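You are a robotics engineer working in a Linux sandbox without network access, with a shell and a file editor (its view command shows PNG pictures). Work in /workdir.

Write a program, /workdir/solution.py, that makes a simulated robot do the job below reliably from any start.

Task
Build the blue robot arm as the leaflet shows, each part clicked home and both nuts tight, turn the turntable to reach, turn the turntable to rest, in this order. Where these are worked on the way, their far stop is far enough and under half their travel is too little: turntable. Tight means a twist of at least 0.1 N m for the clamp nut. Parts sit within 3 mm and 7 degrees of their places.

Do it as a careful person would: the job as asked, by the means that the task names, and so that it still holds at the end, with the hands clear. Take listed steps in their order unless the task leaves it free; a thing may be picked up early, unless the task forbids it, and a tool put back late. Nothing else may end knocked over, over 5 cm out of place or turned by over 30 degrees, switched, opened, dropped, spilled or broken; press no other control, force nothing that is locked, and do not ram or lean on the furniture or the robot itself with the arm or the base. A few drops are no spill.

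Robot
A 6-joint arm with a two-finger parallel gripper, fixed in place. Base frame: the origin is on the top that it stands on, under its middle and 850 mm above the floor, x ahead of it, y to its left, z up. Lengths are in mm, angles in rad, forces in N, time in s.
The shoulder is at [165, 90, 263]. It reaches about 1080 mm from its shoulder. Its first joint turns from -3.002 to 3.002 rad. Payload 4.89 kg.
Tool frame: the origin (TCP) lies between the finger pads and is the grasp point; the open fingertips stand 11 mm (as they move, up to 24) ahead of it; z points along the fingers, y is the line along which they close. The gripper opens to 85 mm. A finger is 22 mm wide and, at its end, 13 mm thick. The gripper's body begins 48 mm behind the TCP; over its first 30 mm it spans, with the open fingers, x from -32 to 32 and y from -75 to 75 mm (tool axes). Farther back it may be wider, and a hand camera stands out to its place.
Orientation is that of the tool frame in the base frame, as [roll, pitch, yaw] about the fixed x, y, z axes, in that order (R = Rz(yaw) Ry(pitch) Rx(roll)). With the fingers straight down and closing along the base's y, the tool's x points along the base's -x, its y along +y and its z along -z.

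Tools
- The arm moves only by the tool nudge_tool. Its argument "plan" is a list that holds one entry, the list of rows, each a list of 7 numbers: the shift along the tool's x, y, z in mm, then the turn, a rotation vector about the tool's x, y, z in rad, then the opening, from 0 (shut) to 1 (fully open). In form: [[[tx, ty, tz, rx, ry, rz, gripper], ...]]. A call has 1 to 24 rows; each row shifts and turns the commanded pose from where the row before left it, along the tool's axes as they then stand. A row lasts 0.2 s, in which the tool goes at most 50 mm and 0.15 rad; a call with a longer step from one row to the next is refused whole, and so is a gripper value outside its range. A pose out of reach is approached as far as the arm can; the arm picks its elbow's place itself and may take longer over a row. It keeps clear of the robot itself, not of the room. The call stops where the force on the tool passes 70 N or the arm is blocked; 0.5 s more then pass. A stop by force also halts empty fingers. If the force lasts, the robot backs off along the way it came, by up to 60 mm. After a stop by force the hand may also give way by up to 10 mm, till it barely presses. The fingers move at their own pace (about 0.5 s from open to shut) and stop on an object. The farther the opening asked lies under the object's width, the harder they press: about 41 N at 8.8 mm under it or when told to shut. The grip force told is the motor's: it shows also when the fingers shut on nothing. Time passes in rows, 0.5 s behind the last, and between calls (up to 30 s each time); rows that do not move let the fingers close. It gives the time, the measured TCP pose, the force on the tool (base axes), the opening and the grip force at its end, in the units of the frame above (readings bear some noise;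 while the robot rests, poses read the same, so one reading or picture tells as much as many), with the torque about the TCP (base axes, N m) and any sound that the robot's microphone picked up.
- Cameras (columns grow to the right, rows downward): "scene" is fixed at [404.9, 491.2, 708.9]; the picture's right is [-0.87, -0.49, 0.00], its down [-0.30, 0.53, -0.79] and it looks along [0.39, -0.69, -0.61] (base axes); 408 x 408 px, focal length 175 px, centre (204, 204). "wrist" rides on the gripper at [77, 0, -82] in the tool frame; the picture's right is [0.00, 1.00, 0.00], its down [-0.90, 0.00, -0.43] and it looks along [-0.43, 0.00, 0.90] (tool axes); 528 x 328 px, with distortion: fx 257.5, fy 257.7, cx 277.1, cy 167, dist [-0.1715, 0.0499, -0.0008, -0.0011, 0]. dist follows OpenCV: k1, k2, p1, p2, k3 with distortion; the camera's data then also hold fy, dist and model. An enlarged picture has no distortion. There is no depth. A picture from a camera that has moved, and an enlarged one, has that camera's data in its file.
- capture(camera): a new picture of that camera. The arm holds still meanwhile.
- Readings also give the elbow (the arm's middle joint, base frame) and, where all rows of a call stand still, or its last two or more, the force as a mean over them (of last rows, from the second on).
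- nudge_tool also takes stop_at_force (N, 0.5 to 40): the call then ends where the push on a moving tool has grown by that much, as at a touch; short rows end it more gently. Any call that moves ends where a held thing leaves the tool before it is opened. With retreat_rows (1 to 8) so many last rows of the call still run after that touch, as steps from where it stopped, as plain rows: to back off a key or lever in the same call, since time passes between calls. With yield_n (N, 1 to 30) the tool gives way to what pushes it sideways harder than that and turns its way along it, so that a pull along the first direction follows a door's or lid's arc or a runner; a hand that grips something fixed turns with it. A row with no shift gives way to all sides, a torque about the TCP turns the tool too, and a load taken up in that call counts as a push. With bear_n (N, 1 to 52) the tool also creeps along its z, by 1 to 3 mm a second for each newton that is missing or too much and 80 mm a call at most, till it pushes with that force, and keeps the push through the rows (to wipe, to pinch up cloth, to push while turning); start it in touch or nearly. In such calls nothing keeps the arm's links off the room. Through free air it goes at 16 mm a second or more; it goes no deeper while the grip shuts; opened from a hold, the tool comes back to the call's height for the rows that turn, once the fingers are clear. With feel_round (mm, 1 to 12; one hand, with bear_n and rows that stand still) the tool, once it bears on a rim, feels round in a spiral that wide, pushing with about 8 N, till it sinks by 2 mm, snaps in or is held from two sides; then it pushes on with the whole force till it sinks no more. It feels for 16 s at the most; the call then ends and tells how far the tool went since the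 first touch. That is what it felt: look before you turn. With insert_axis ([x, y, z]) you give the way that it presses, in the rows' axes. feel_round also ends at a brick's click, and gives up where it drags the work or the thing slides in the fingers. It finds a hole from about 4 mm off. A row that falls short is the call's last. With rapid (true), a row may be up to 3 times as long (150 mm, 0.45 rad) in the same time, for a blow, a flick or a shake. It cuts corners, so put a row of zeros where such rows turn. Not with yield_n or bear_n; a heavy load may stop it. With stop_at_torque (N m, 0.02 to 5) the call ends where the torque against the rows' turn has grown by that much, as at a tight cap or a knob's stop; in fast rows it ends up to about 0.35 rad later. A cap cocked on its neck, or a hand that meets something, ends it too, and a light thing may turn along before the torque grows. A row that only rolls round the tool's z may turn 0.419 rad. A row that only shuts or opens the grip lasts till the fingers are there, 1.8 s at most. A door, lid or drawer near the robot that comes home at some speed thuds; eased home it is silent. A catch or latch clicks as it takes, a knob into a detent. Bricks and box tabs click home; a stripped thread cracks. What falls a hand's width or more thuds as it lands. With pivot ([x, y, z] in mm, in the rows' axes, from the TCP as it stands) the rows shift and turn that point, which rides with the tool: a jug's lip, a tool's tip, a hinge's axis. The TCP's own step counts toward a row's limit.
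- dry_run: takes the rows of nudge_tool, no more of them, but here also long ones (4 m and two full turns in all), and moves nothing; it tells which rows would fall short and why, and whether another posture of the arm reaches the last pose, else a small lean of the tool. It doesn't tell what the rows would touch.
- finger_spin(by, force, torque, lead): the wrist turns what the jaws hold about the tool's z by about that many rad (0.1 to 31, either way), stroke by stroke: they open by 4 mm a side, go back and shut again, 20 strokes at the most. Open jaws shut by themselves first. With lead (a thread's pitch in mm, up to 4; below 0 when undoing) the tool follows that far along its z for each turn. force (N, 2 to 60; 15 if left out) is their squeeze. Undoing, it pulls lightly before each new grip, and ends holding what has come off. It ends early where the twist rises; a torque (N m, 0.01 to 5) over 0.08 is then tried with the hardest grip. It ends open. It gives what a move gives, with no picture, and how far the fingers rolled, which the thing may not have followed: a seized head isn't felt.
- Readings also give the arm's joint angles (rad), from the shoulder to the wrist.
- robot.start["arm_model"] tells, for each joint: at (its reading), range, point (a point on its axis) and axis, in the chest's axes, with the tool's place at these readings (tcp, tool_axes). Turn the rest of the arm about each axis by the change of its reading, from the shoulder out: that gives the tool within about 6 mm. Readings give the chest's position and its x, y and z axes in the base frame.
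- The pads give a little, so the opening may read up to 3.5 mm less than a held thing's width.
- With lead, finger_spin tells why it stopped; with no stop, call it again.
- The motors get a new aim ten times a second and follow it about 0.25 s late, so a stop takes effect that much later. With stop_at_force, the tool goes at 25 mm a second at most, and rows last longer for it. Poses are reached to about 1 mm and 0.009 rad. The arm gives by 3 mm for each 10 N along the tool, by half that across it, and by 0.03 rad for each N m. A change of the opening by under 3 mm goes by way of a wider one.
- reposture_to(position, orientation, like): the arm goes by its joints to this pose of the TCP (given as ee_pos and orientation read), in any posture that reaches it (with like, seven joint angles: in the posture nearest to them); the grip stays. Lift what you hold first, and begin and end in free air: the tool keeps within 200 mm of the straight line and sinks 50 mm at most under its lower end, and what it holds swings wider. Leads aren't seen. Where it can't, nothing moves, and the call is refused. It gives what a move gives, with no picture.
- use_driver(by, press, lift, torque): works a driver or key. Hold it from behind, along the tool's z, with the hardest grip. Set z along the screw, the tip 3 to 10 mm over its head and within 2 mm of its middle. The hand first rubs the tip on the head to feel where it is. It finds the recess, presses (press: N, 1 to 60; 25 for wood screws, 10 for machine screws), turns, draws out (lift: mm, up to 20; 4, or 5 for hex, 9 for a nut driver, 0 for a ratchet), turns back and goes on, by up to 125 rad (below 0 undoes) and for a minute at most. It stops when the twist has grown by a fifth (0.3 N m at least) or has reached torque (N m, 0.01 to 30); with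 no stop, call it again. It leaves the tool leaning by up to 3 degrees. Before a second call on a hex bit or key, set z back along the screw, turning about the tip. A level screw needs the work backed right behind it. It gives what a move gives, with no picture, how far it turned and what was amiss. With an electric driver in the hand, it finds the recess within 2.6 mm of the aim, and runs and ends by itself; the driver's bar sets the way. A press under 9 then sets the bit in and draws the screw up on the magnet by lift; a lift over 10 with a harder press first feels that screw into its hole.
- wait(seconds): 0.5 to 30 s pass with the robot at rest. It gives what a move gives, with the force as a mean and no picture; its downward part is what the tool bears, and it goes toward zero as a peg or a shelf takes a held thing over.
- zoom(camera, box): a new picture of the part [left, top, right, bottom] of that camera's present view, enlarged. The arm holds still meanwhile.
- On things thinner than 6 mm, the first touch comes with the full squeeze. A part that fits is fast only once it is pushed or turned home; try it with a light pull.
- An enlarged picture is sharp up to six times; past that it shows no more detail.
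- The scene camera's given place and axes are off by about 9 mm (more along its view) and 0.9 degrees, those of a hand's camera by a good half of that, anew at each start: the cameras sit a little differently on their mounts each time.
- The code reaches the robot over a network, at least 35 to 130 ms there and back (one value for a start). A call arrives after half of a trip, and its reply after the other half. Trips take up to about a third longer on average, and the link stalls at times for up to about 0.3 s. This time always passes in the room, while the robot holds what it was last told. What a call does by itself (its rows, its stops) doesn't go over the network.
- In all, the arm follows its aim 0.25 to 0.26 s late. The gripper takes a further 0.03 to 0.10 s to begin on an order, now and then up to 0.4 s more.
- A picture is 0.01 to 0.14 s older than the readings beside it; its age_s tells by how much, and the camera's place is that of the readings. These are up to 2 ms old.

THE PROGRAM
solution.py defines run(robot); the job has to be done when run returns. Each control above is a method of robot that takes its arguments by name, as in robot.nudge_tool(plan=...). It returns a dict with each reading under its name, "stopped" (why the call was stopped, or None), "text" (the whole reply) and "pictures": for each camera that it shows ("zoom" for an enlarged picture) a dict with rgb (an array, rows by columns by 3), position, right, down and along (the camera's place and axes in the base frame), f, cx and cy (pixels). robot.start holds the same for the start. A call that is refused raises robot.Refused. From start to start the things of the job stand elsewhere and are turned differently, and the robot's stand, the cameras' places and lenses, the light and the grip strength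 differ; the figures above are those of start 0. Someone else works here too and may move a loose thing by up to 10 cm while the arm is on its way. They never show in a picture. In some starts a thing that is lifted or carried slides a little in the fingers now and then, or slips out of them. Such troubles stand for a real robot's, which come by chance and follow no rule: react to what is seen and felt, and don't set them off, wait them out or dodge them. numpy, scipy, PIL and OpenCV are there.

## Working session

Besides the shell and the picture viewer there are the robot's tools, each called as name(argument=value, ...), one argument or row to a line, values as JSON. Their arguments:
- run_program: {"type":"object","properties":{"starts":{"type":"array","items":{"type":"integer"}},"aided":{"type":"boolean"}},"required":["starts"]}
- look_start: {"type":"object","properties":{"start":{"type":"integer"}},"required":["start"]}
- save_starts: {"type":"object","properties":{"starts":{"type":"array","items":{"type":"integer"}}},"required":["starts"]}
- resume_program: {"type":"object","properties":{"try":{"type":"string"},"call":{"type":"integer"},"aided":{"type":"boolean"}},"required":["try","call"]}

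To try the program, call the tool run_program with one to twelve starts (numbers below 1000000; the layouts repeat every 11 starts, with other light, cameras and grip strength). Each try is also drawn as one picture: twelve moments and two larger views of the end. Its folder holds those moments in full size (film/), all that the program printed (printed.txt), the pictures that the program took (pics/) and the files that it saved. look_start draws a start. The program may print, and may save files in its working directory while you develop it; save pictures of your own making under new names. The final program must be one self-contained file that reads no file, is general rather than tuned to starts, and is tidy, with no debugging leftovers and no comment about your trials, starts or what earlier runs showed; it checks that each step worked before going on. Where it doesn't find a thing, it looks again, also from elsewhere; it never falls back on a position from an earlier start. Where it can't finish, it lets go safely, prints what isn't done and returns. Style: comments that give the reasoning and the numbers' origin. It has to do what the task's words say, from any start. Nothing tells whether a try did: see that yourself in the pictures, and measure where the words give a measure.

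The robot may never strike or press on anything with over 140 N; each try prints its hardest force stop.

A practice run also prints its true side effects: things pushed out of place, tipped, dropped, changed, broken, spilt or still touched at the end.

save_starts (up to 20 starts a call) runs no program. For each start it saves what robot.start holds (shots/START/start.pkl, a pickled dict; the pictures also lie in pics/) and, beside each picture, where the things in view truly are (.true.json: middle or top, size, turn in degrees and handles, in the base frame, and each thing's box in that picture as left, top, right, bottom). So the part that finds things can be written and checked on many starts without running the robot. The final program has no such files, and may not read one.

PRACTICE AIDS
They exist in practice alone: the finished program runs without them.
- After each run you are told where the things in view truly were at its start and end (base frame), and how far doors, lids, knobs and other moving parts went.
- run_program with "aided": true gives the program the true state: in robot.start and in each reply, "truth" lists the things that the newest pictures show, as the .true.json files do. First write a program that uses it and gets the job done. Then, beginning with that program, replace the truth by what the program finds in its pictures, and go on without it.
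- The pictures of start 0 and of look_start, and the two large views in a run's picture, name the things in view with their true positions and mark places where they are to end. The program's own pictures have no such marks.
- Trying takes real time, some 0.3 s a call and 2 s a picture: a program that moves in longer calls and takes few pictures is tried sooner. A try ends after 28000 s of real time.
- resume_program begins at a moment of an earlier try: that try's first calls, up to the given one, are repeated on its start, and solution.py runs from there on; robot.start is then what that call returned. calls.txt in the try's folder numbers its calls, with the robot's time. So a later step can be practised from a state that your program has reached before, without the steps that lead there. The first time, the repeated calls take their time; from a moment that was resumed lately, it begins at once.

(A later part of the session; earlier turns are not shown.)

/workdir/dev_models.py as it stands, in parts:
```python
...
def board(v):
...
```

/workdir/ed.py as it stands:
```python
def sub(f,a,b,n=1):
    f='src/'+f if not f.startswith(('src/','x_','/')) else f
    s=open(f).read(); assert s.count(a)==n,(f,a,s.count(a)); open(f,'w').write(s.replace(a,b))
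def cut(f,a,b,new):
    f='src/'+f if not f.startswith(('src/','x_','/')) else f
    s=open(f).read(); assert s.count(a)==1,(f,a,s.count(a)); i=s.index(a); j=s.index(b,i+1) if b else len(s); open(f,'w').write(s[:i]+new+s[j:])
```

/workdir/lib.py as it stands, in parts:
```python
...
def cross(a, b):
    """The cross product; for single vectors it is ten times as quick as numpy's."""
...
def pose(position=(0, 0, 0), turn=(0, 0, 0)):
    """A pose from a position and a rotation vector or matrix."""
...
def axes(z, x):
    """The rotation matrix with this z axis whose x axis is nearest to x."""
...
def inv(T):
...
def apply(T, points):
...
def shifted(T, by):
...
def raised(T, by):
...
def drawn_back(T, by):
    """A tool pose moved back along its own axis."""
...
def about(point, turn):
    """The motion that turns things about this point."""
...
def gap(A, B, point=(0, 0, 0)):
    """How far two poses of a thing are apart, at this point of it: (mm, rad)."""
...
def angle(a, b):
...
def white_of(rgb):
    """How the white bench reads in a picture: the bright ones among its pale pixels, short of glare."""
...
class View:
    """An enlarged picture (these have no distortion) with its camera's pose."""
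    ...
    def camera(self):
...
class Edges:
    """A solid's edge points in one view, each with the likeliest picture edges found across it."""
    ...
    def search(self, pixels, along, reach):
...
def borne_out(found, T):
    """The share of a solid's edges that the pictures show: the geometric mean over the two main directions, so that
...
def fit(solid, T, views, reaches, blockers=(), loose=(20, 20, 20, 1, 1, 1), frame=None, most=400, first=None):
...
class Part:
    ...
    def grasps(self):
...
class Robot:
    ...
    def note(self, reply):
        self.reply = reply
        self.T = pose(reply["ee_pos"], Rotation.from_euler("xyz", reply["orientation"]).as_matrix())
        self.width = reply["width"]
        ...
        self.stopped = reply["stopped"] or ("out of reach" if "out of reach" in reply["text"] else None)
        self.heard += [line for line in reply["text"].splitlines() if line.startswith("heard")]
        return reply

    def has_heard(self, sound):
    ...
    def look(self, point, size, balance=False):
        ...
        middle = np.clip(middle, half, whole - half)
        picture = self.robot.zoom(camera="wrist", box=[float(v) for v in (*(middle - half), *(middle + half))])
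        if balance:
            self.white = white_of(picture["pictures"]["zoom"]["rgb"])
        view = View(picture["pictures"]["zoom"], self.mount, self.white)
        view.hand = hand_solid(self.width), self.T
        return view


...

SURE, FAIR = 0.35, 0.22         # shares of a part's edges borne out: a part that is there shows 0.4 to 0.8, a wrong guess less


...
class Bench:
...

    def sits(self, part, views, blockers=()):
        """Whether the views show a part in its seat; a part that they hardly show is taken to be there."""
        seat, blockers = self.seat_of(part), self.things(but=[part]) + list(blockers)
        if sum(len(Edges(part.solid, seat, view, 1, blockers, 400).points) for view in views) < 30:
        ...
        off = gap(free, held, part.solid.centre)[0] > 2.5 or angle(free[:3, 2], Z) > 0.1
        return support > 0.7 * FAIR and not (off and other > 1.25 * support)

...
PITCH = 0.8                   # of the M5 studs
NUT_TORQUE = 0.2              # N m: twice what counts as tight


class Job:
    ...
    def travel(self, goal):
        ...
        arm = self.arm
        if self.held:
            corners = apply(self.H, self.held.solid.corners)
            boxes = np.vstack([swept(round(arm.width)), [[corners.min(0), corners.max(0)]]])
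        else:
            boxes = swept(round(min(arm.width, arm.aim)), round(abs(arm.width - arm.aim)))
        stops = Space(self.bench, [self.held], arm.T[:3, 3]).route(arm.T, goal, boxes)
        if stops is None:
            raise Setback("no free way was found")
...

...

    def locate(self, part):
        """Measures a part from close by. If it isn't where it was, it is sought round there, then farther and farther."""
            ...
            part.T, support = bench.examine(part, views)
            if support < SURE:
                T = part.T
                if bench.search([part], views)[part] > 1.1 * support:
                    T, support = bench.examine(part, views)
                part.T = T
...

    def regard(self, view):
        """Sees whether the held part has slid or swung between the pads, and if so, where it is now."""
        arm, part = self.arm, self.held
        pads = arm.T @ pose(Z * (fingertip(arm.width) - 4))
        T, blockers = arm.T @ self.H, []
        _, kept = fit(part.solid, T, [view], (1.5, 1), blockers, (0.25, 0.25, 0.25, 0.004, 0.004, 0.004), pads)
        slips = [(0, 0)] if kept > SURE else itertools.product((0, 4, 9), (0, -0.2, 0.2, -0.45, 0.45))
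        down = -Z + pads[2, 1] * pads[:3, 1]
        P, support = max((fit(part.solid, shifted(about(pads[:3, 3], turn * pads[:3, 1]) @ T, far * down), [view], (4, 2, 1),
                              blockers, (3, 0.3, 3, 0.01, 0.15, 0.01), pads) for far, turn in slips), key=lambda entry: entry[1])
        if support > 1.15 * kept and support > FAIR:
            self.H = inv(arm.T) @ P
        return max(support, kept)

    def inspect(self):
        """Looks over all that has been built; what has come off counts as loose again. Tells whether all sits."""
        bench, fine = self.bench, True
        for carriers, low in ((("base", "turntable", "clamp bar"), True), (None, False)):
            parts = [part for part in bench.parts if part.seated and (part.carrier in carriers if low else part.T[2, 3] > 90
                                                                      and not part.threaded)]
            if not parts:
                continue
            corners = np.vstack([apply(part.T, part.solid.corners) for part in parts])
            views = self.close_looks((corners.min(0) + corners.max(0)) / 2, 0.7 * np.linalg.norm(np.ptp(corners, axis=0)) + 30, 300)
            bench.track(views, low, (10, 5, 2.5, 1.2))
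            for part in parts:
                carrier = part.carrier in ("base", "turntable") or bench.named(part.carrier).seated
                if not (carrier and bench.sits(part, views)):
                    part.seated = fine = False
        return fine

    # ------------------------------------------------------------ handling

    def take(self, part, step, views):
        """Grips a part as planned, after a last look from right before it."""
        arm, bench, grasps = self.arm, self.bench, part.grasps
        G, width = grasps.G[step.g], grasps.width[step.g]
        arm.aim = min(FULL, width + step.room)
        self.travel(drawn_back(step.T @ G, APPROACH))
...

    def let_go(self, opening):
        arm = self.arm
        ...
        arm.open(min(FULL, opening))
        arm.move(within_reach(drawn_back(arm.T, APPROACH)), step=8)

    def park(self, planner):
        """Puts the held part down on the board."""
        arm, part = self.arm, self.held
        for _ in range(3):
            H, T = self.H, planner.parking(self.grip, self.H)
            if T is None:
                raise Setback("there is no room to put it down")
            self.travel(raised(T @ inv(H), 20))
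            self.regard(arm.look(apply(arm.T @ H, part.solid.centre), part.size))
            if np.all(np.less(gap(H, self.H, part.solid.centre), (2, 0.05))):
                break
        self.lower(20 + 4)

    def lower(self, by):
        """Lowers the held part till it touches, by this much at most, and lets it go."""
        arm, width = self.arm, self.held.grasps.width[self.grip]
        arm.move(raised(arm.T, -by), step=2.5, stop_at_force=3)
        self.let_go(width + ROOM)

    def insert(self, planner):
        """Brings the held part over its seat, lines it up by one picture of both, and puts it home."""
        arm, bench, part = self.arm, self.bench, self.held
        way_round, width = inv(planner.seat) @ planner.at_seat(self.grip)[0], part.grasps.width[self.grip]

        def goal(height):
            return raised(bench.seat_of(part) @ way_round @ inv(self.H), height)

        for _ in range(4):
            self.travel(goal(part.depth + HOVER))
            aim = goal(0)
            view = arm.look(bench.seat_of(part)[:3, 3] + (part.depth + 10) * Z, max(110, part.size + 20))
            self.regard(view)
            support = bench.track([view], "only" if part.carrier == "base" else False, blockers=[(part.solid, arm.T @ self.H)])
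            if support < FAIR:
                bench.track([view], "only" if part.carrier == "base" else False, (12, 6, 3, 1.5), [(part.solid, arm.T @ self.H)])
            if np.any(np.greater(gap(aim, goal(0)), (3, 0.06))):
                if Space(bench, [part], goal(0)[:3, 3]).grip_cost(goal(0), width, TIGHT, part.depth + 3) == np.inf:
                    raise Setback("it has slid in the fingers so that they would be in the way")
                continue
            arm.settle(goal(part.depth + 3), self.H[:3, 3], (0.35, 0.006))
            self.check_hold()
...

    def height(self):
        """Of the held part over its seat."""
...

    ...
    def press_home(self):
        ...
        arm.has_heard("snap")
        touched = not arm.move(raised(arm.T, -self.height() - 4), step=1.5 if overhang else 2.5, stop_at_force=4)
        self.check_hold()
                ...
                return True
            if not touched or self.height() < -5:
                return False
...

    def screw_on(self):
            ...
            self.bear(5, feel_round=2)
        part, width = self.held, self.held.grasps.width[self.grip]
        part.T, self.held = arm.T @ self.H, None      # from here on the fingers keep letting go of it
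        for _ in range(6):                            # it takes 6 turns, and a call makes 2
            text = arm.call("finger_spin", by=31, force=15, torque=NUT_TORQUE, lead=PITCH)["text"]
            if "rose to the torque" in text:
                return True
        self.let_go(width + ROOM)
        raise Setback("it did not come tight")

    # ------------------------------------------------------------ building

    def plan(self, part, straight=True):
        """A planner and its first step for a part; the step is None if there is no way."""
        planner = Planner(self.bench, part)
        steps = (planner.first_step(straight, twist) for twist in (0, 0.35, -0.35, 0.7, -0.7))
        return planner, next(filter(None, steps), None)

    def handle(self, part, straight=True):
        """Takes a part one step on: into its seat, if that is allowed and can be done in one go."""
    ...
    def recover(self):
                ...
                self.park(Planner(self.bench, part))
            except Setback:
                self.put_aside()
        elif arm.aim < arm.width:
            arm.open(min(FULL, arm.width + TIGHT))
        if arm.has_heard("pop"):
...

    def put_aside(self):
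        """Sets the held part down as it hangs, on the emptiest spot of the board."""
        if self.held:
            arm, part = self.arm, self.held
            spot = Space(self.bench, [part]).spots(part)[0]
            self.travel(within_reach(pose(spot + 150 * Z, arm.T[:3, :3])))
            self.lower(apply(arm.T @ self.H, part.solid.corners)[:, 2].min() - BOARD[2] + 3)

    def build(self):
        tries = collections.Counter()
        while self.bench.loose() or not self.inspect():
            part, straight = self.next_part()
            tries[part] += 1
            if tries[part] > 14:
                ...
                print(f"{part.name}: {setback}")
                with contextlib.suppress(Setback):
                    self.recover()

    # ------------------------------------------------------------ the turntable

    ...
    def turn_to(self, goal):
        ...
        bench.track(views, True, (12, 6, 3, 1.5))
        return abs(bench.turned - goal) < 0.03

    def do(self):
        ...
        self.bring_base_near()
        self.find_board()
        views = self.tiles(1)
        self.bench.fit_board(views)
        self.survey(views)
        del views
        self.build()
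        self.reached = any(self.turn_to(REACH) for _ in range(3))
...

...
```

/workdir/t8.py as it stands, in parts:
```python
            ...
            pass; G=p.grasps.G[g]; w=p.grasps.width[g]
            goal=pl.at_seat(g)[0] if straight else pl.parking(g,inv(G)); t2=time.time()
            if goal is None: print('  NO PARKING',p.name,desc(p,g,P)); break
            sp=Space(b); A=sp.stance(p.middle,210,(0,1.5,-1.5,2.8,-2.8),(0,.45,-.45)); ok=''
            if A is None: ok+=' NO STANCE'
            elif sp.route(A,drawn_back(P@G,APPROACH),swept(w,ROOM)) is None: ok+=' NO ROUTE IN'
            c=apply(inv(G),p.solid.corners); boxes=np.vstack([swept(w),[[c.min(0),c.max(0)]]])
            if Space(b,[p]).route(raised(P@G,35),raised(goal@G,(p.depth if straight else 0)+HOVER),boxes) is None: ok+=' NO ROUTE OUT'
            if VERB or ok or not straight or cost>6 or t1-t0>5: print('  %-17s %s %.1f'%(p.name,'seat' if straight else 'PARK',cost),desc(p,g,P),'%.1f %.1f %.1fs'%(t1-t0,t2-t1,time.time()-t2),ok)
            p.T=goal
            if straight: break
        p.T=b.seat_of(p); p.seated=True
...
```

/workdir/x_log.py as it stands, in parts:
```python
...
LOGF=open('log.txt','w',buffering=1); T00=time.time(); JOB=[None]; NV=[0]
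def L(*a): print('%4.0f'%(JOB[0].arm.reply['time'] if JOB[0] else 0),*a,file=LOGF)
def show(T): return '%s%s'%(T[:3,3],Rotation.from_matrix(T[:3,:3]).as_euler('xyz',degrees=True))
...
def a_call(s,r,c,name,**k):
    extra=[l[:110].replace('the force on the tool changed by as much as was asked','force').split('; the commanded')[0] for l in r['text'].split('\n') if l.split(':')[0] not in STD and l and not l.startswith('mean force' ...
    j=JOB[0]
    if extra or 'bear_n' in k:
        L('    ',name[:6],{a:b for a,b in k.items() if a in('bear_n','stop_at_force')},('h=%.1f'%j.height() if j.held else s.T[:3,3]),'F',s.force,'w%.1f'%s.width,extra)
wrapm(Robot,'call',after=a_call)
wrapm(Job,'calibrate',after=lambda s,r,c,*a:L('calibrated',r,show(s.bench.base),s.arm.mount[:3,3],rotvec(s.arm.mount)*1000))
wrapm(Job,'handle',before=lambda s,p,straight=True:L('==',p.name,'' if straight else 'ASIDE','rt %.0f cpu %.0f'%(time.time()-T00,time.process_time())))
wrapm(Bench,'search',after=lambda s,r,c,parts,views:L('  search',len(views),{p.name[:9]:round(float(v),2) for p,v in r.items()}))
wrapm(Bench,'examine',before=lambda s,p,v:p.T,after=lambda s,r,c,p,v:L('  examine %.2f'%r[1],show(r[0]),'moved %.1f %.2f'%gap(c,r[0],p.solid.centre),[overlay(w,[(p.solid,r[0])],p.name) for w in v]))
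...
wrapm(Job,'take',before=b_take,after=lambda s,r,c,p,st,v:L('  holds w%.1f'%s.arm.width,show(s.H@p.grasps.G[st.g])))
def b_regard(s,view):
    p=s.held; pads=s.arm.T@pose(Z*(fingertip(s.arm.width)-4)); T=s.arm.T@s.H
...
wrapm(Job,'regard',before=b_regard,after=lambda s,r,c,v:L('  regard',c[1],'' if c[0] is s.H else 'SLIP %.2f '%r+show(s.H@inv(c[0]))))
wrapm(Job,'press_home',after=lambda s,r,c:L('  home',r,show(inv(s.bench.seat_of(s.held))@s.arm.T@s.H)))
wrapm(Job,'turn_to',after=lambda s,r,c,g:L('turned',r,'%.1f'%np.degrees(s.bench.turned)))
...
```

```bash
cd /workdir && ls runs/018_start7 | grep -v "^o[0-9]"; grep -n "finger_spin" runs/018_start7/calls.txt | cut -c1-300; grep -h "finger {" runs/018_start[3-6]/log.txt runs/017*/log.txt | cut -c1-150
```

```text
calls.txt
film
film.png
log.txt
pics
printed.txt
solution.py
207:207 352.0 s finger_spin
208:208 416.3 s finger_spin
209:209 451.5 s finger_spin
236:236 542.9 s finger_spin
237:237 608.4 s finger_spin
238:238 680.8 s finger_spin
239:239 747.8 s finger_spin
240:240 800.7 s finger_spin
 366      finger {} [ 746.9 -434.3  126.7] F [-0.3 -0.6  0.1] w25.5 ['fingers rolled: 21.468', 'strokes: 8']
 438      finger {} [ 746.6 -433.7  127.4] F [0.5 0.5 0.4] w25.5 ['fingers rolled: 16.214', 'strokes: 8', 'stopped: the twist at the wrist rose to the
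 575      finger {} [ 795.1 -480.8  129.7] F [-0.2  0.  -0.6] w25.6 ['fingers rolled: 21.468', 'strokes: 8']
 639      finger {} [ 794.6 -481.6  128.3] F [0.7 0.1 0.2] w25.6 ['fingers rolled: 18.85', 'strokes: 7']
 658      finger {} [ 794.8 -481.2  128.7] F [ 0.3  0.7 -0.4] w25.6 ['fingers rolled: 0.297', 'strokes: 2', 'stopped: the twist at the wrist rose to t
 420      finger {} [834.1 219.3 128.2] F [-0.4  0.9  0.1] w25.7 ['fingers rolled: 21.293', 'strokes: 8']
 493      finger {} [833.3 219.3 126.6] F [-0.5  0.4  0.3] w25.7 ['fingers rolled: 16.65', 'strokes: 8', 'stopped: the twist at the wrist rose to the 
 599      finger {} [901.2 222.1 128.9] F [ 0.1  0.  -0.3] w25.5 ['fingers rolled: 21.468', 'strokes: 8']
 670      finger {} [901.6 222.7 126.3] F [-0.7  0.2 -0.6] w25.5 ['fingers rolled: 16.65', 'strokes: 8', 'stopped: the twist at the wrist rose to the 
 383      finger {} [834.  221.1 128.7] F [-1.1 -0.1  0.3] w26.0 ['fingers rolled: 18.151', 'strokes: 7']
 450      finger {} [833.5 220.9 126. ] F [ 0.3 -0.7  0.2] w26.0 ['fingers rolled: 18.85', 'strokes: 7']
 472      finger {} [833.8 220.9 125.7] F [-0.1  0.2  0.4] w25.7 ['fingers rolled: 1.082', 'strokes: 2', 'stopped: the twist at the wrist rose to the 
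 608      finger {} [901.  223.9 128.1] F [-0.3  0.5 -0.1] w25.6 ['fingers rolled: 21.468', 'strokes: 8']
 679      finger {} [901.3 222.4 127. ] F [0.  0.3 0.4] w25.6 ['fingers rolled: 16.668', 'strokes: 8', 'stopped: the twist at the wrist rose to the to
 339      finger {} [865.7 215.2 129.4] F [-0.2  0.8 -0.4] w25.8 ['fingers rolled: 18.151', 'strokes: 7']
 405      finger {} [865.6 215.3 127.7] F [-0.1 -0.5  0.6] w25.8 ['fingers rolled: 18.85', 'strokes: 7']
 462      finger {} [865.7 215.7 126.6] F [ 0.3  0.9 -0.4] w25.8 ['fingers rolled: 5.777', 'strokes: 7', 'stopped: the twist at the wrist rose to the 
 585      finger {} [933.2 214.6 128.7] F [-0.3  0.   0. ] w25.6 ['fingers rolled: 18.151', 'strokes: 7']
 650      finger {} [933.5 213.9 125.9] F [0.8 0.  0. ] w25.6 ['fingers rolled: 18.85', 'strokes: 7']
 671      finger {} [933.3 213.8 126.3] F [ 0.6 -0.3 -0.3] w25.6 ['fingers rolled: 0.716', 'strokes: 2', 'stopped: the twist at the wrist rose to the 
 517      finger {} [834.2 220.4 127.2] F [ 0.4  0.1 -0.2] w25.7 ['fingers rolled: 21.293', 'strokes: 8']
 591      finger {} [834.4 220.5 125. ] F [-0.7  0.4 -0.3] w25.7 ['fingers rolled: 16.65', 'strokes: 8', 'stopped: the twist at the wrist rose to the 
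 734      finger {} [902.  220.9 128.3] F [-0.3 -0.4 -0.1] w25.6 ['fingers rolled: 18.326', 'strokes: 7']
 800      finger {} [902.4 221.2 126.7] F [0.2 0.1 0.6] w25.6 ['fingers rolled: 18.85', 'strokes: 7']
 821      finger {} [902.4 221.5 126.8] F [-0.2 -0.2  1.2] w25.6 ['fingers rolled: 0.82', 'strokes: 2', 'stopped: the twist at the wrist rose to the t
```

```bash
cd /workdir && python3 - <<'E'
from ed import *
f='h_job.py'
sub(f,'''NUT_TORQUE = 0.2              # N m: twice what counts as tight
''','''# N m, call by call. A nut takes 6 turns and a call makes 3. It is tight from 0.1 on; a weak grip slips near 0.2.
TORQUES = (0.2, 0.2, 0.2, 0.17, 0.15, 0.15, 0.13, 0.13)
''')
cut(f,'''        if self.held:
            corners = apply(self.H, self.held.solid.corners)''','''        if stops is None:''','''        if self.held:
            bodies = [(np.eye(4), swept(round(arm.width))), (self.H, self.held.solid.boxes)]
        else:
            bodies = [(np.eye(4), swept(round(min(arm.width, arm.aim)), round(abs(arm.width - arm.aim))))]
        stops = Space(self.bench, [self.held], arm.T[:3, 3]).route(arm.T, goal, bodies)
''')
sub(f,'''            if support < SURE:
                T = part.T
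                if bench.search([part], views)[part] > 1.1 * support:
''','''            if support < PLAIN:
                T = part.T
                if bench.search([part], views, PLAIN)[part] > 1.1 * support:
''')
sub('f_bench.py','''SURE, FAIR = 0.35, 0.22         # shares of a part's edges borne out: a part that is there shows 0.4 to 0.8, a wrong guess less
''','''# Shares of a part's edges that the pictures bear out. One that is there shows 0.3 to 0.8, the right part in a wrong
# attitude up to 0.4, and one that isn't there under 0.1.
PLAIN, SURE, FAIR = 0.45, 0.35, 0.22
''')
sub('f_bench.py','''    def sits(self, part, views, blockers=()):''','''    def sits(self, part, views):''')
sub('f_bench.py','''self.things(but=[part]) + list(blockers)''','''self.things(but=[part])''')
sub('f_bench.py','''return support > 0.7 * FAIR and not (off''','''return support > FAIR / 2 and not (off''')
cut(f,'    def regard(self','    # ------------------------------------------------------------ handling','''    def regard(self, view):
        """Sees where the held part is between the pads.

        One picture tells little along its sight line. So a small shift is taken to lie across that line; a large one
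        is a slide, which goes straight down, or a swing about the pads.
        """
        arm, solid = self.arm, self.held.solid
        T, pads, close = arm.T @ self.H, apply(arm.T, Z * (fingertip(arm.width) - 4)), arm.T[:3, 1]
        sight, down = (pose(pads, axes(way - close * (way @ close), cross(close, way))) for way in (pads - view.camera[:3, 3], -Z))
        P, support = fit(solid, T, [view], (1.5, 1), (), (1, 0.3, 0.15, 0.01, 0.015, 0.01), sight)
        shifted_far = gap(P, T, apply(inv(T), pads))[0] > 1.2
        if shifted_far or support < SURE:
            slid, other = max((fit(solid, T, [view], (4, 2, 1), (), (0.3, 0.3, 5, 0.01, 0.15, 0.01), down,
                                   first=shifted(about(pads, swing * close) @ T, far * down[:3, 2]))
                               for far, swing in itertools.product((0, 4, 9), (0, -0.2, 0.2, -0.45, 0.45))), key=lambda entry: entry[1])
            if other > support + (-0.03 if shifted_far else 0.1):
                P, support = slid, other
        if support > 0.7 * FAIR:
            self.H = inv(arm.T) @ P

    def inspect(self):
        """Looks over all that has been built; what has come off counts as loose again. Tells whether all sits."""
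        bench, fine = self.bench, True
        split = bench.parts.index(bench.named("upper arm"))
        for group, low in ((bench.parts[:split], True), (bench.parts[split:], False)):
            parts = [part for part in group if part.seated]
            if not parts:
                continue
            corners = np.vstack([apply(part.T, part.solid.corners) for part in parts])
            views = self.close_looks((corners.min(0) + corners.max(0)) / 2, 0.7 * np.linalg.norm(np.ptp(corners, axis=0)) + 30, 300)
            bench.track(views, low, (10, 5, 2.5, 1.2))
            for part in parts:
                carried = part.carrier in ("base", "turntable") or bench.named(part.carrier).seated
                if not (carried and bench.sits(part, views)):
                    part.seated = fine = False
        return fine

''')
cut(f,'    def park(self','    def height(self)','''    def park(self, planner):
        """Puts the held part down on the board."""
        arm, part, width = self.arm, self.held, self.held.grasps.width[self.grip]
        for _ in range(3):
            H, place = self.H, planner.parking(self.grip, self.H)
            if place is None:
                raise Setback("there is no room to put it down")
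            leaving, lying = place
            self.travel(raised(leaving @ inv(H), 20))
            self.regard(arm.look(apply(arm.T @ H, part.solid.centre), part.size))
            if np.all(np.less(gap(H, self.H, part.solid.centre), (2, 0.08))):
                break
        stands = apply(leaving, part.solid.corners)[:, 2].min() < BOARD[2] + 0.1       # else it has to fall a few mm
        arm.move(raised(arm.T, -24 if stands else -20), step=2.5, stop_at_force=3)
        # A part that is to topple needs room to do so between the fingers.
        topples = all(angle(leaving[2, :3], (lying @ S)[2, :3]) > 0.2 for S in part.symmetries)
        wide = topples and Space(self.bench, [part], arm.T[:3, 3]).clearance(arm.T, swept(width, 40, APPROACH)) > 3
        self.let_go(width + (40 if wide else ROOM), 2 * APPROACH if topples else APPROACH)
        part.T = lying

    def insert(self, planner):
        """Brings the held part over its seat, lines it up by one picture of both, and puts it home."""
        arm, bench, part = self.arm, self.bench, self.held
        way_round, width = inv(planner.seat) @ planner.at_seat(self.grip)[0], part.grasps.width[self.grip]
        base = "only" if part.carrier == "base" else False

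        def goal(height):
            return raised(bench.seat_of(part) @ way_round @ inv(self.H), height)

        for _ in range(4):
            self.travel(goal(part.depth + HOVER))
            aim = goal(0)
            view = arm.look(bench.seat_of(part)[:3, 3] + (part.depth + 10) * Z, max(110, part.size + 20))
            self.regard(view)
            if bench.track([view], base, blockers=[(part.solid, arm.T @ self.H)]) < FAIR:
                bench.track([view], base, (12, 6, 3, 1.5), [(part.solid, arm.T @ self.H)])
            if part.threaded and (np.hypot(*self.H[:2, 3]) > 1.3 or gap(self.H, inv(part.grasps.G[self.grip]))[0] > 3.5):
                raise Setback("it has slid too far in the fingers to be spun")
            if np.any(np.greater(gap(aim, goal(0)), (3, 0.06))):
                if Space(bench, [part], goal(0)[:3, 3]).grip_cost(goal(0), width, TIGHT, part.depth + 3) == np.inf:
                    raise Setback("it has slid in the fingers so that they would be in the way")
                continue
            arm.settle(goal(part.depth + 3), self.H[:3, 3], (0.35, 0.006))
            self.check_hold()
            home = self.screw_on() if part.threaded else self.press_home()
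            # If it isn't home it is drawn out for another try; a part that won't come out has clicked unheard.
            if not home and arm.move(raised(arm.T, part.depth + 6 - self.height()), step=3, stop_at_force=10):
                continue
            self.check_hold()
            self.let_go(width + TIGHT)
            part.T, part.seated = bench.seat_of(part), True
            if not bench.sits(part, [arm.look(part.middle, part.size)]) and not self.inspect():
                raise Setback("it is not seen in its seat")
            return
        raise Setback("it did not go into its seat")

''')
sub(f,'''    def let_go(self, opening):''','''    def let_go(self, opening, back=APPROACH):''')
sub(f,'''arm.move(within_reach(drawn_back(arm.T, APPROACH)), step=8)

    def park''','''arm.move(within_reach(drawn_back(arm.T, back)), step=8)

    def park''')
sub(f,"-self.height() - 4), step=1.5 if","-self.height() - 5), step=1.5 if")
sub(f,"self.height() < -5:","self.height() < -6:")
cut(f,'''        part, width = self.held, self.held.grasps.width[self.grip]
        part.T, self.held = arm.T @ self.H, None ''','''    # ------------------------------------------------------------ building''','''        part, width = self.held, self.held.grasps.width[self.grip]
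        lowest = self.bench.seat_of(part)[:3, 3] + part.grasps.G[self.grip][2, 3] * Z       # the TCP on the tight nut
        part.T, self.held = arm.T @ self.H, None      # from here on the fingers keep letting go of it
        for torque in TORQUES:
            text = arm.call("finger_spin", by=31, force=15, torque=torque, lead=PITCH)["text"]
            arm.aim = width + 8                       # as the call leaves them
            if "rose to the torque" in text:
                return True
            if "nothing" in text:
                break
            # The tool follows the thread even while the pads slip on the nut, and may creep aside.
            centred = pose((*lowest[:2], max(lowest[2], arm.T[2, 3])), arm.T[:3, :3])
            if gap(arm.T, centred)[0] > 1.2:
                arm.send([centred])
        self.let_go(width + ROOM)
        raise Setback("it fell off its stud" if "nothing" in text else "it did not come tight")

''')
cut(f,'    def put_aside(self','    def build(self','''    def put_aside(self):
        """Sets the held part down as it hangs from the upright hand, on the emptiest spot of the board."""
        arm, part = self.arm, self.held
        over = within_reach(tool_pose(Space(self.bench, [part]).spots(part)[0] + 150 * Z, -Z, roll_of(arm.T)))
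        try:
            self.travel(over)
        except Setback:       # then it feels its way there, high over the work
            arm.move(*(within_reach(raised(T, 330 - T[2, 3])) for T in (arm.T, over)), over, stop_at_force=6)
        lowest = apply(arm.T @ self.H, part.solid.corners)[:, 2].min()
        arm.move(raised(arm.T, BOARD[2] - 3 - lowest), step=4, stop_at_force=3)
        self.let_go(arm.width + ROOM)

''')
sub(f,'''            except Setback:
                self.put_aside()
''','''            except Setback:
                if self.held:
                    self.put_aside()
''')
sub(f,'''        with contextlib.suppress(Setback):
            self.put_aside()
        if self.bench.base is not None and not self.held:
''','''        if self.held:
            self.put_aside()
        if self.bench.base is not None:
''')
sub(f,"abs(bench.turned - goal) < 0.03","abs(bench.turned - goal) < 0.05")
sub(f,'''        self.find_board()
        views = self.tiles(1)
        self.bench.fit_board(views)
        self.survey(views)
        del views
        self.build()''','''        self.find_board()
        self.find_parts()
        self.build()''')
sub(f,'''    def locate(self, part):''','''    def find_parts(self):
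        views = self.tiles(1)
        self.bench.fit_board(views)
        self.survey(views)

    def locate(self, part):''')
f='e_arm.py'
sub(f,'''        self.heard += [line for line in reply["text"].splitlines() if line.startswith("heard")]
        return reply
''','''        return self.listen(reply)

    def listen(self, reply):
        self.heard += [line for line in reply["text"].splitlines() if line.startswith("heard")]
        return reply
''')
sub(f,'''        picture = self.robot.zoom(camera="wrist", box=[float(v) for v in (*(middle - half), *(middle + half))])
        if balance:
            self.white = white_of(picture["pictures"]["zoom"]["rgb"])
        view = View(picture["pictures"]["zoom"], self.mount, self.white)
''','''        reply = self.listen(self.robot.zoom(camera="wrist", box=[float(v) for v in (*(middle - half), *(middle + half))]))
        picture = reply["pictures"]["zoom"]
        if balance:
            self.white = white_of(picture["rgb"])
        view = View(picture, self.mount, self.white)
''')
sub(f,'''        self.reply = reply
''','')
f='x_log.py'
sub(f,"JOB[0].arm.reply['time'] if JOB[0] else 0","NOW[0]")
sub(f,"JOB[0].arm.reply['time']","NOW[0]")
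sub(f,"NV=[0]","NV=[0]; NOW=[0]; DRIFT=[0]")
sub(f,'''    j=JOB[0]
''','''    j=JOB[0]; NOW[0]=r['time']
    if name=='wait': DRIFT[0]=gap(c,s.T)[0]
''')
sub(f,"wrapm(Robot,'call',after=a_call)","wrapm(Robot,'call',before=lambda s,*a,**k:s.T,after=a_call)")
cut(f,"def b_regard","wrapm(Job,'press_home'",'''def a_regard(s,r,c,view):
    p=s.held; sup=lambda H:borne_out([Edges(p.solid,s.arm.T@H,view,1,(),400)],s.arm.T@H)
    pads=pose(Z*(fingertip(s.arm.width)-4)); D=inv(pads)@s.H@inv(c)@pads
    L('  regard %.2f %.2f drift %.1f'%(sup(c),sup(s.H),DRIFT[0]),show(D),'SLIP' if max(np.divide(gap(D,np.eye(4)),(1.5,.06)))>1 else '')
wrapm(Job,'regard',before=lambda s,v:s.H,after=a_regard)
wrapm(Planner,'parking',after=lambda s,r,c,g,H:L('  parking',*([show(T) for T in r] if r else ['NONE'])))
''')
sub(f,"lambda s,r,c,parts,views:L('  search'","lambda s,r,c,parts,views,*a:L('  search'")
sub('/workdir/t8.py','''goal=pl.at_seat(g)[0] if straight else pl.parking(g,inv(G)); t2=time.time()''','''goal=pl.at_seat(g)[0] if straight else pl.parking(g,inv(G)); t2=time.time()
            lying=goal
            if not straight and goal: goal,lying=goal''')
sub('/workdir/t8.py',"drawn_back(P@G,APPROACH),swept(w,ROOM))","drawn_back(P@G,APPROACH),[(np.eye(4),swept(w,ROOM))])")
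sub('/workdir/t8.py',"c=apply(inv(G),p.solid.corners); boxes=np.vstack([swept(w),[[c.min(0),c.max(0)]]])","boxes=[(np.eye(4),swept(w)),(inv(G),p.solid.boxes)]")
sub('/workdir/t8.py',"p.T=goal\n","p.T=lying\n")
E
./mk.sh x_log.py; python3 -m pyflakes lib.py; export OMP_NUM_THREADS=1 OPENBLAS_NUM_THREADS=1; (timeout 540 python3 -u t8.py 0 1 2 3 4 > o1.txt 2>&1 & timeout 540 python3 -u t8.py 5 6 7 8 9 10 > o2.txt 2>&1; wait); cat o1.txt o2.txt | cut -c1-170
```

```text
[5488, 2596, 5320, 4388, 504, 504, 4032, 4352, 2476, 6936, 5828, 1876, 2444, 2444] 4.406648397445679
START 0
  right clamp nut   PARK 11.4 w16.7 tip[6. 0. 8.] dir[ 0.5  0.  -0.9] hold 2.6 push inf own 0.0 lean 30 roll 0.0 3.3 0.2 0.3s 
  29 s
START 1
  control board     PARK 8.6 w35.8 tip[5. 0. 5.] dir[ 0.  0. -1.] hold 0.9 push 0.1 own 0.0 lean 0 roll -0.6 4.6 0.2 0.4s 
  clamp bar         PARK 11.8 w15.9 tip[20.  0.  8.] dir[-0.5  0.  -0.9] hold 4.3 push 12.1 own 0.0 lean 30 roll 0.2 5.7 0.3 0.6s 
  upper arm         PARK 11.3 w23.8 tip[ 0.  1. 11.] dir[ 0.  -1.   0.3] hold 1.3 push 0.0 own 0.1 lean 10 roll -1.3 6.1 0.8 0.5s 
  46 s
START 2
  upper arm         PARK 11.2 w23.8 tip[ 0.  0. 11.] dir[ 0. -1.  0.] hold 1.1 push 0.0 own 0.3 lean 14 roll 0.1 2.6 0.1 0.4s 
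  31 s
START 3
  clamp bar         seat 2.1 w15.9 tip[0. 0. 3.] dir[ 0.  0. -1.] hold 0.9 push 0.0 own 0.0 lean 9 roll -1.4 10.6 0.0 0.5s 
  right clamp nut   PARK 10.7 w16.7 tip[1. 0. 5.] dir[ 0.3  0.  -1. ] hold 2.5 push inf own 0.0 lean 15 roll -0.3 2.5 0.2 0.4s 
  upper arm         seat 8.8 w39.8 tip[-12.  21. 101.] dir[ 0.  -0.5 -0.9] hold 1.1 push 3.3 own 0.0 lean 60 roll 0.1 2.1 0.0 0.4s 
  claw plate        PARK 8.5 w13.8 tip[ 8.  0. 14.] dir[-0.5  0.  -0.9] hold 1.8 push 0.4 own 0.0 lean 30 roll -0.7 6.4 0.2 0.7s 
  claw servo        seat 4.5 w32.0 tip[-6.  0. 17.] dir[-0.5  0.  -0.9] hold 3.1 push 0.0 own 0.0 lean 30 roll 0.2 5.4 0.0 0.6s 
  54 s
START 4
  battery pack      PARK 7.9 w51.7 tip[ 0. -0. 11.] dir[ 0.   0.5 -0.9] hold 0.6 push 0.1 own 0.0 lean 30 roll -0.6 7.6 0.3 0.4s 
  left clamp nut    PARK 10.5 w16.7 tip[5. 0. 2.] dir[ 0.  0. -1.] hold 2.2 push inf own 0.0 lean 0 roll -0.3 3.9 0.2 0.3s 
  forearm           PARK 12.3 w16.0 tip[-101.   -4.   27.] dir[ 0.   0.5 -0.9] hold 2.7 push 191.4 own 0.7 lean 60 roll 0.4 4.7 0.2 0.3s 
  39 s
[5488, 2596, 5320, 4388, 504, 504, 4032, 4352, 2476, 6936, 5828, 1876, 2444, 2444] 4.378945589065552
START 5
  TWIST clamp bar 0.7 37 w15.9 tip[-9.  0.  8.] dir[-0.5  0.  -0.9] hold 4.0 push 0.1 own 0.0 lean 30 roll 0.6 5.2s
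  right clamp nut   PARK 10.6 w16.7 tip[-5.  0.  2.] dir[ 0.  0. -1.] hold 2.2 push inf own 0.0 lean 0 roll 1.2 3.4 0.2 0.3s 
  35 s
START 6
  control board     seat 6.1 w35.8 tip[21.  0.  6.] dir[ 0.3  0.  -1. ] hold 1.6 push 2.1 own 0.0 lean 15 roll 2.5 3.1 0.0 0.5s 
  right clamp nut   PARK 10.7 w16.7 tip[-5.  0.  2.] dir[ 0.  0. -1.] hold 2.2 push inf own 0.0 lean 0 roll -0.2 3.0 0.3 0.4s 
  upper arm         seat 6.6 w39.8 tip[-12.  19.  99.] dir[ 0.  -0.5 -0.9] hold 1.0 push 2.5 own 0.0 lean 63 roll 1.0 1.5 0.0 0.7s 
  36 s
START 7
  right clamp nut   PARK 11.4 w16.7 tip[6. 0. 8.] dir[ 0.5  0.  -0.9] hold 2.6 push inf own 0.0 lean 30 roll 0.2 2.6 0.2 0.5s 
  elbow servo       seat 7.7 w31.3 tip[ 0.  3. 15.] dir[ 0.  -0.5 -0.9] hold 2.7 push 1.3 own 0.6 lean 30 roll -0.2 7.6 0.0 0.7s 
  green claw finger seat 8.4 w9.2 tip[-23. -10.   8.] dir[-0.2 -0.1 -1. ] hold 3.0 push 3.4 own 1.6 lean 9 roll 2.4 3.7 0.0 0.9s 
  43 s
START 8
  right clamp nut   PARK 10.7 w16.7 tip[1. 0. 5.] dir[ 0.3  0.  -1. ] hold 2.5 push inf own 0.0 lean 15 roll 0.3 2.7 0.2 0.4s 
  upper arm         PARK 11.0 w23.8 tip[ 0. -2. 11.] dir[ 0. -1.  0.] hold 1.0 push 0.0 own 0.3 lean 3 roll -0.4 5.6 0.4 0.4s 
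  claw plate        seat 6.6 w30.0 tip[-20.   0.   8.] dir[ 0.5  0.  -0.9] hold 1.1 push 4.7 own 0.0 lean 30 roll -0.6 0.6 0.0 0.5s 
  40 s
START 9
  control board     PARK 8.9 w35.8 tip[15.  0.  6.] dir[-0.3  0.  -1. ] hold 1.4 push 1.4 own 0.0 lean 15 roll 0.0 3.8 0.3 0.5s 
  upper arm         PARK 11.0 w39.8 tip[-12.  18. 102.] dir[ 0. -1.  0.] hold 1.2 push 4.3 own 0.0 lean 7 roll 0.4 0.8 0.1 0.3s 
  forearm           seat 15.0 w21.4 tip[-46.   1.  11.] dir[-0.3  1.   0. ] hold 1.4 push 9.2 own 0.0 lean 13 roll 0.0 3.2 0.0 0.5s 
  green claw finger seat 8.1 w9.2 tip[-23. -10.   8.] dir[-0.5 -0.2 -0.9] hold 1.9 push 3.3 own 0.9 lean 30 roll 0.1 0.5 0.0 0.7s 
  37 s
START 10
  right clamp nut   PARK 15.6 w16.7 tip[ 3.  0. 13.] dir[ 1.   0.  -0.3] hold 3.1 push inf own 0.0 lean 15 roll -0.7 2.0 0.1 0.3s 
  TWIST green claw finger -0.7 35 w9.2 tip[-16.  -7.   8.] dir[ 0.5  0.2 -0.9] hold 1.9 push 5.6 own 1.7 lean 30 roll -0.6 0.5s
  green claw finger seat 10.6 w9.2 tip[-16.  -7.   8.] dir[ 0.5  0.2 -0.9] hold 1.9 push 5.6 own 1.7 lean 30 roll -0.6 0.4 0.0 0.5s 
  NO PLAN blue claw finger [779.1 108.2   3.7] [ 21.2  -1.9 177.1] 2.2s
  27 s
python3.13: No module named pyflakes
```

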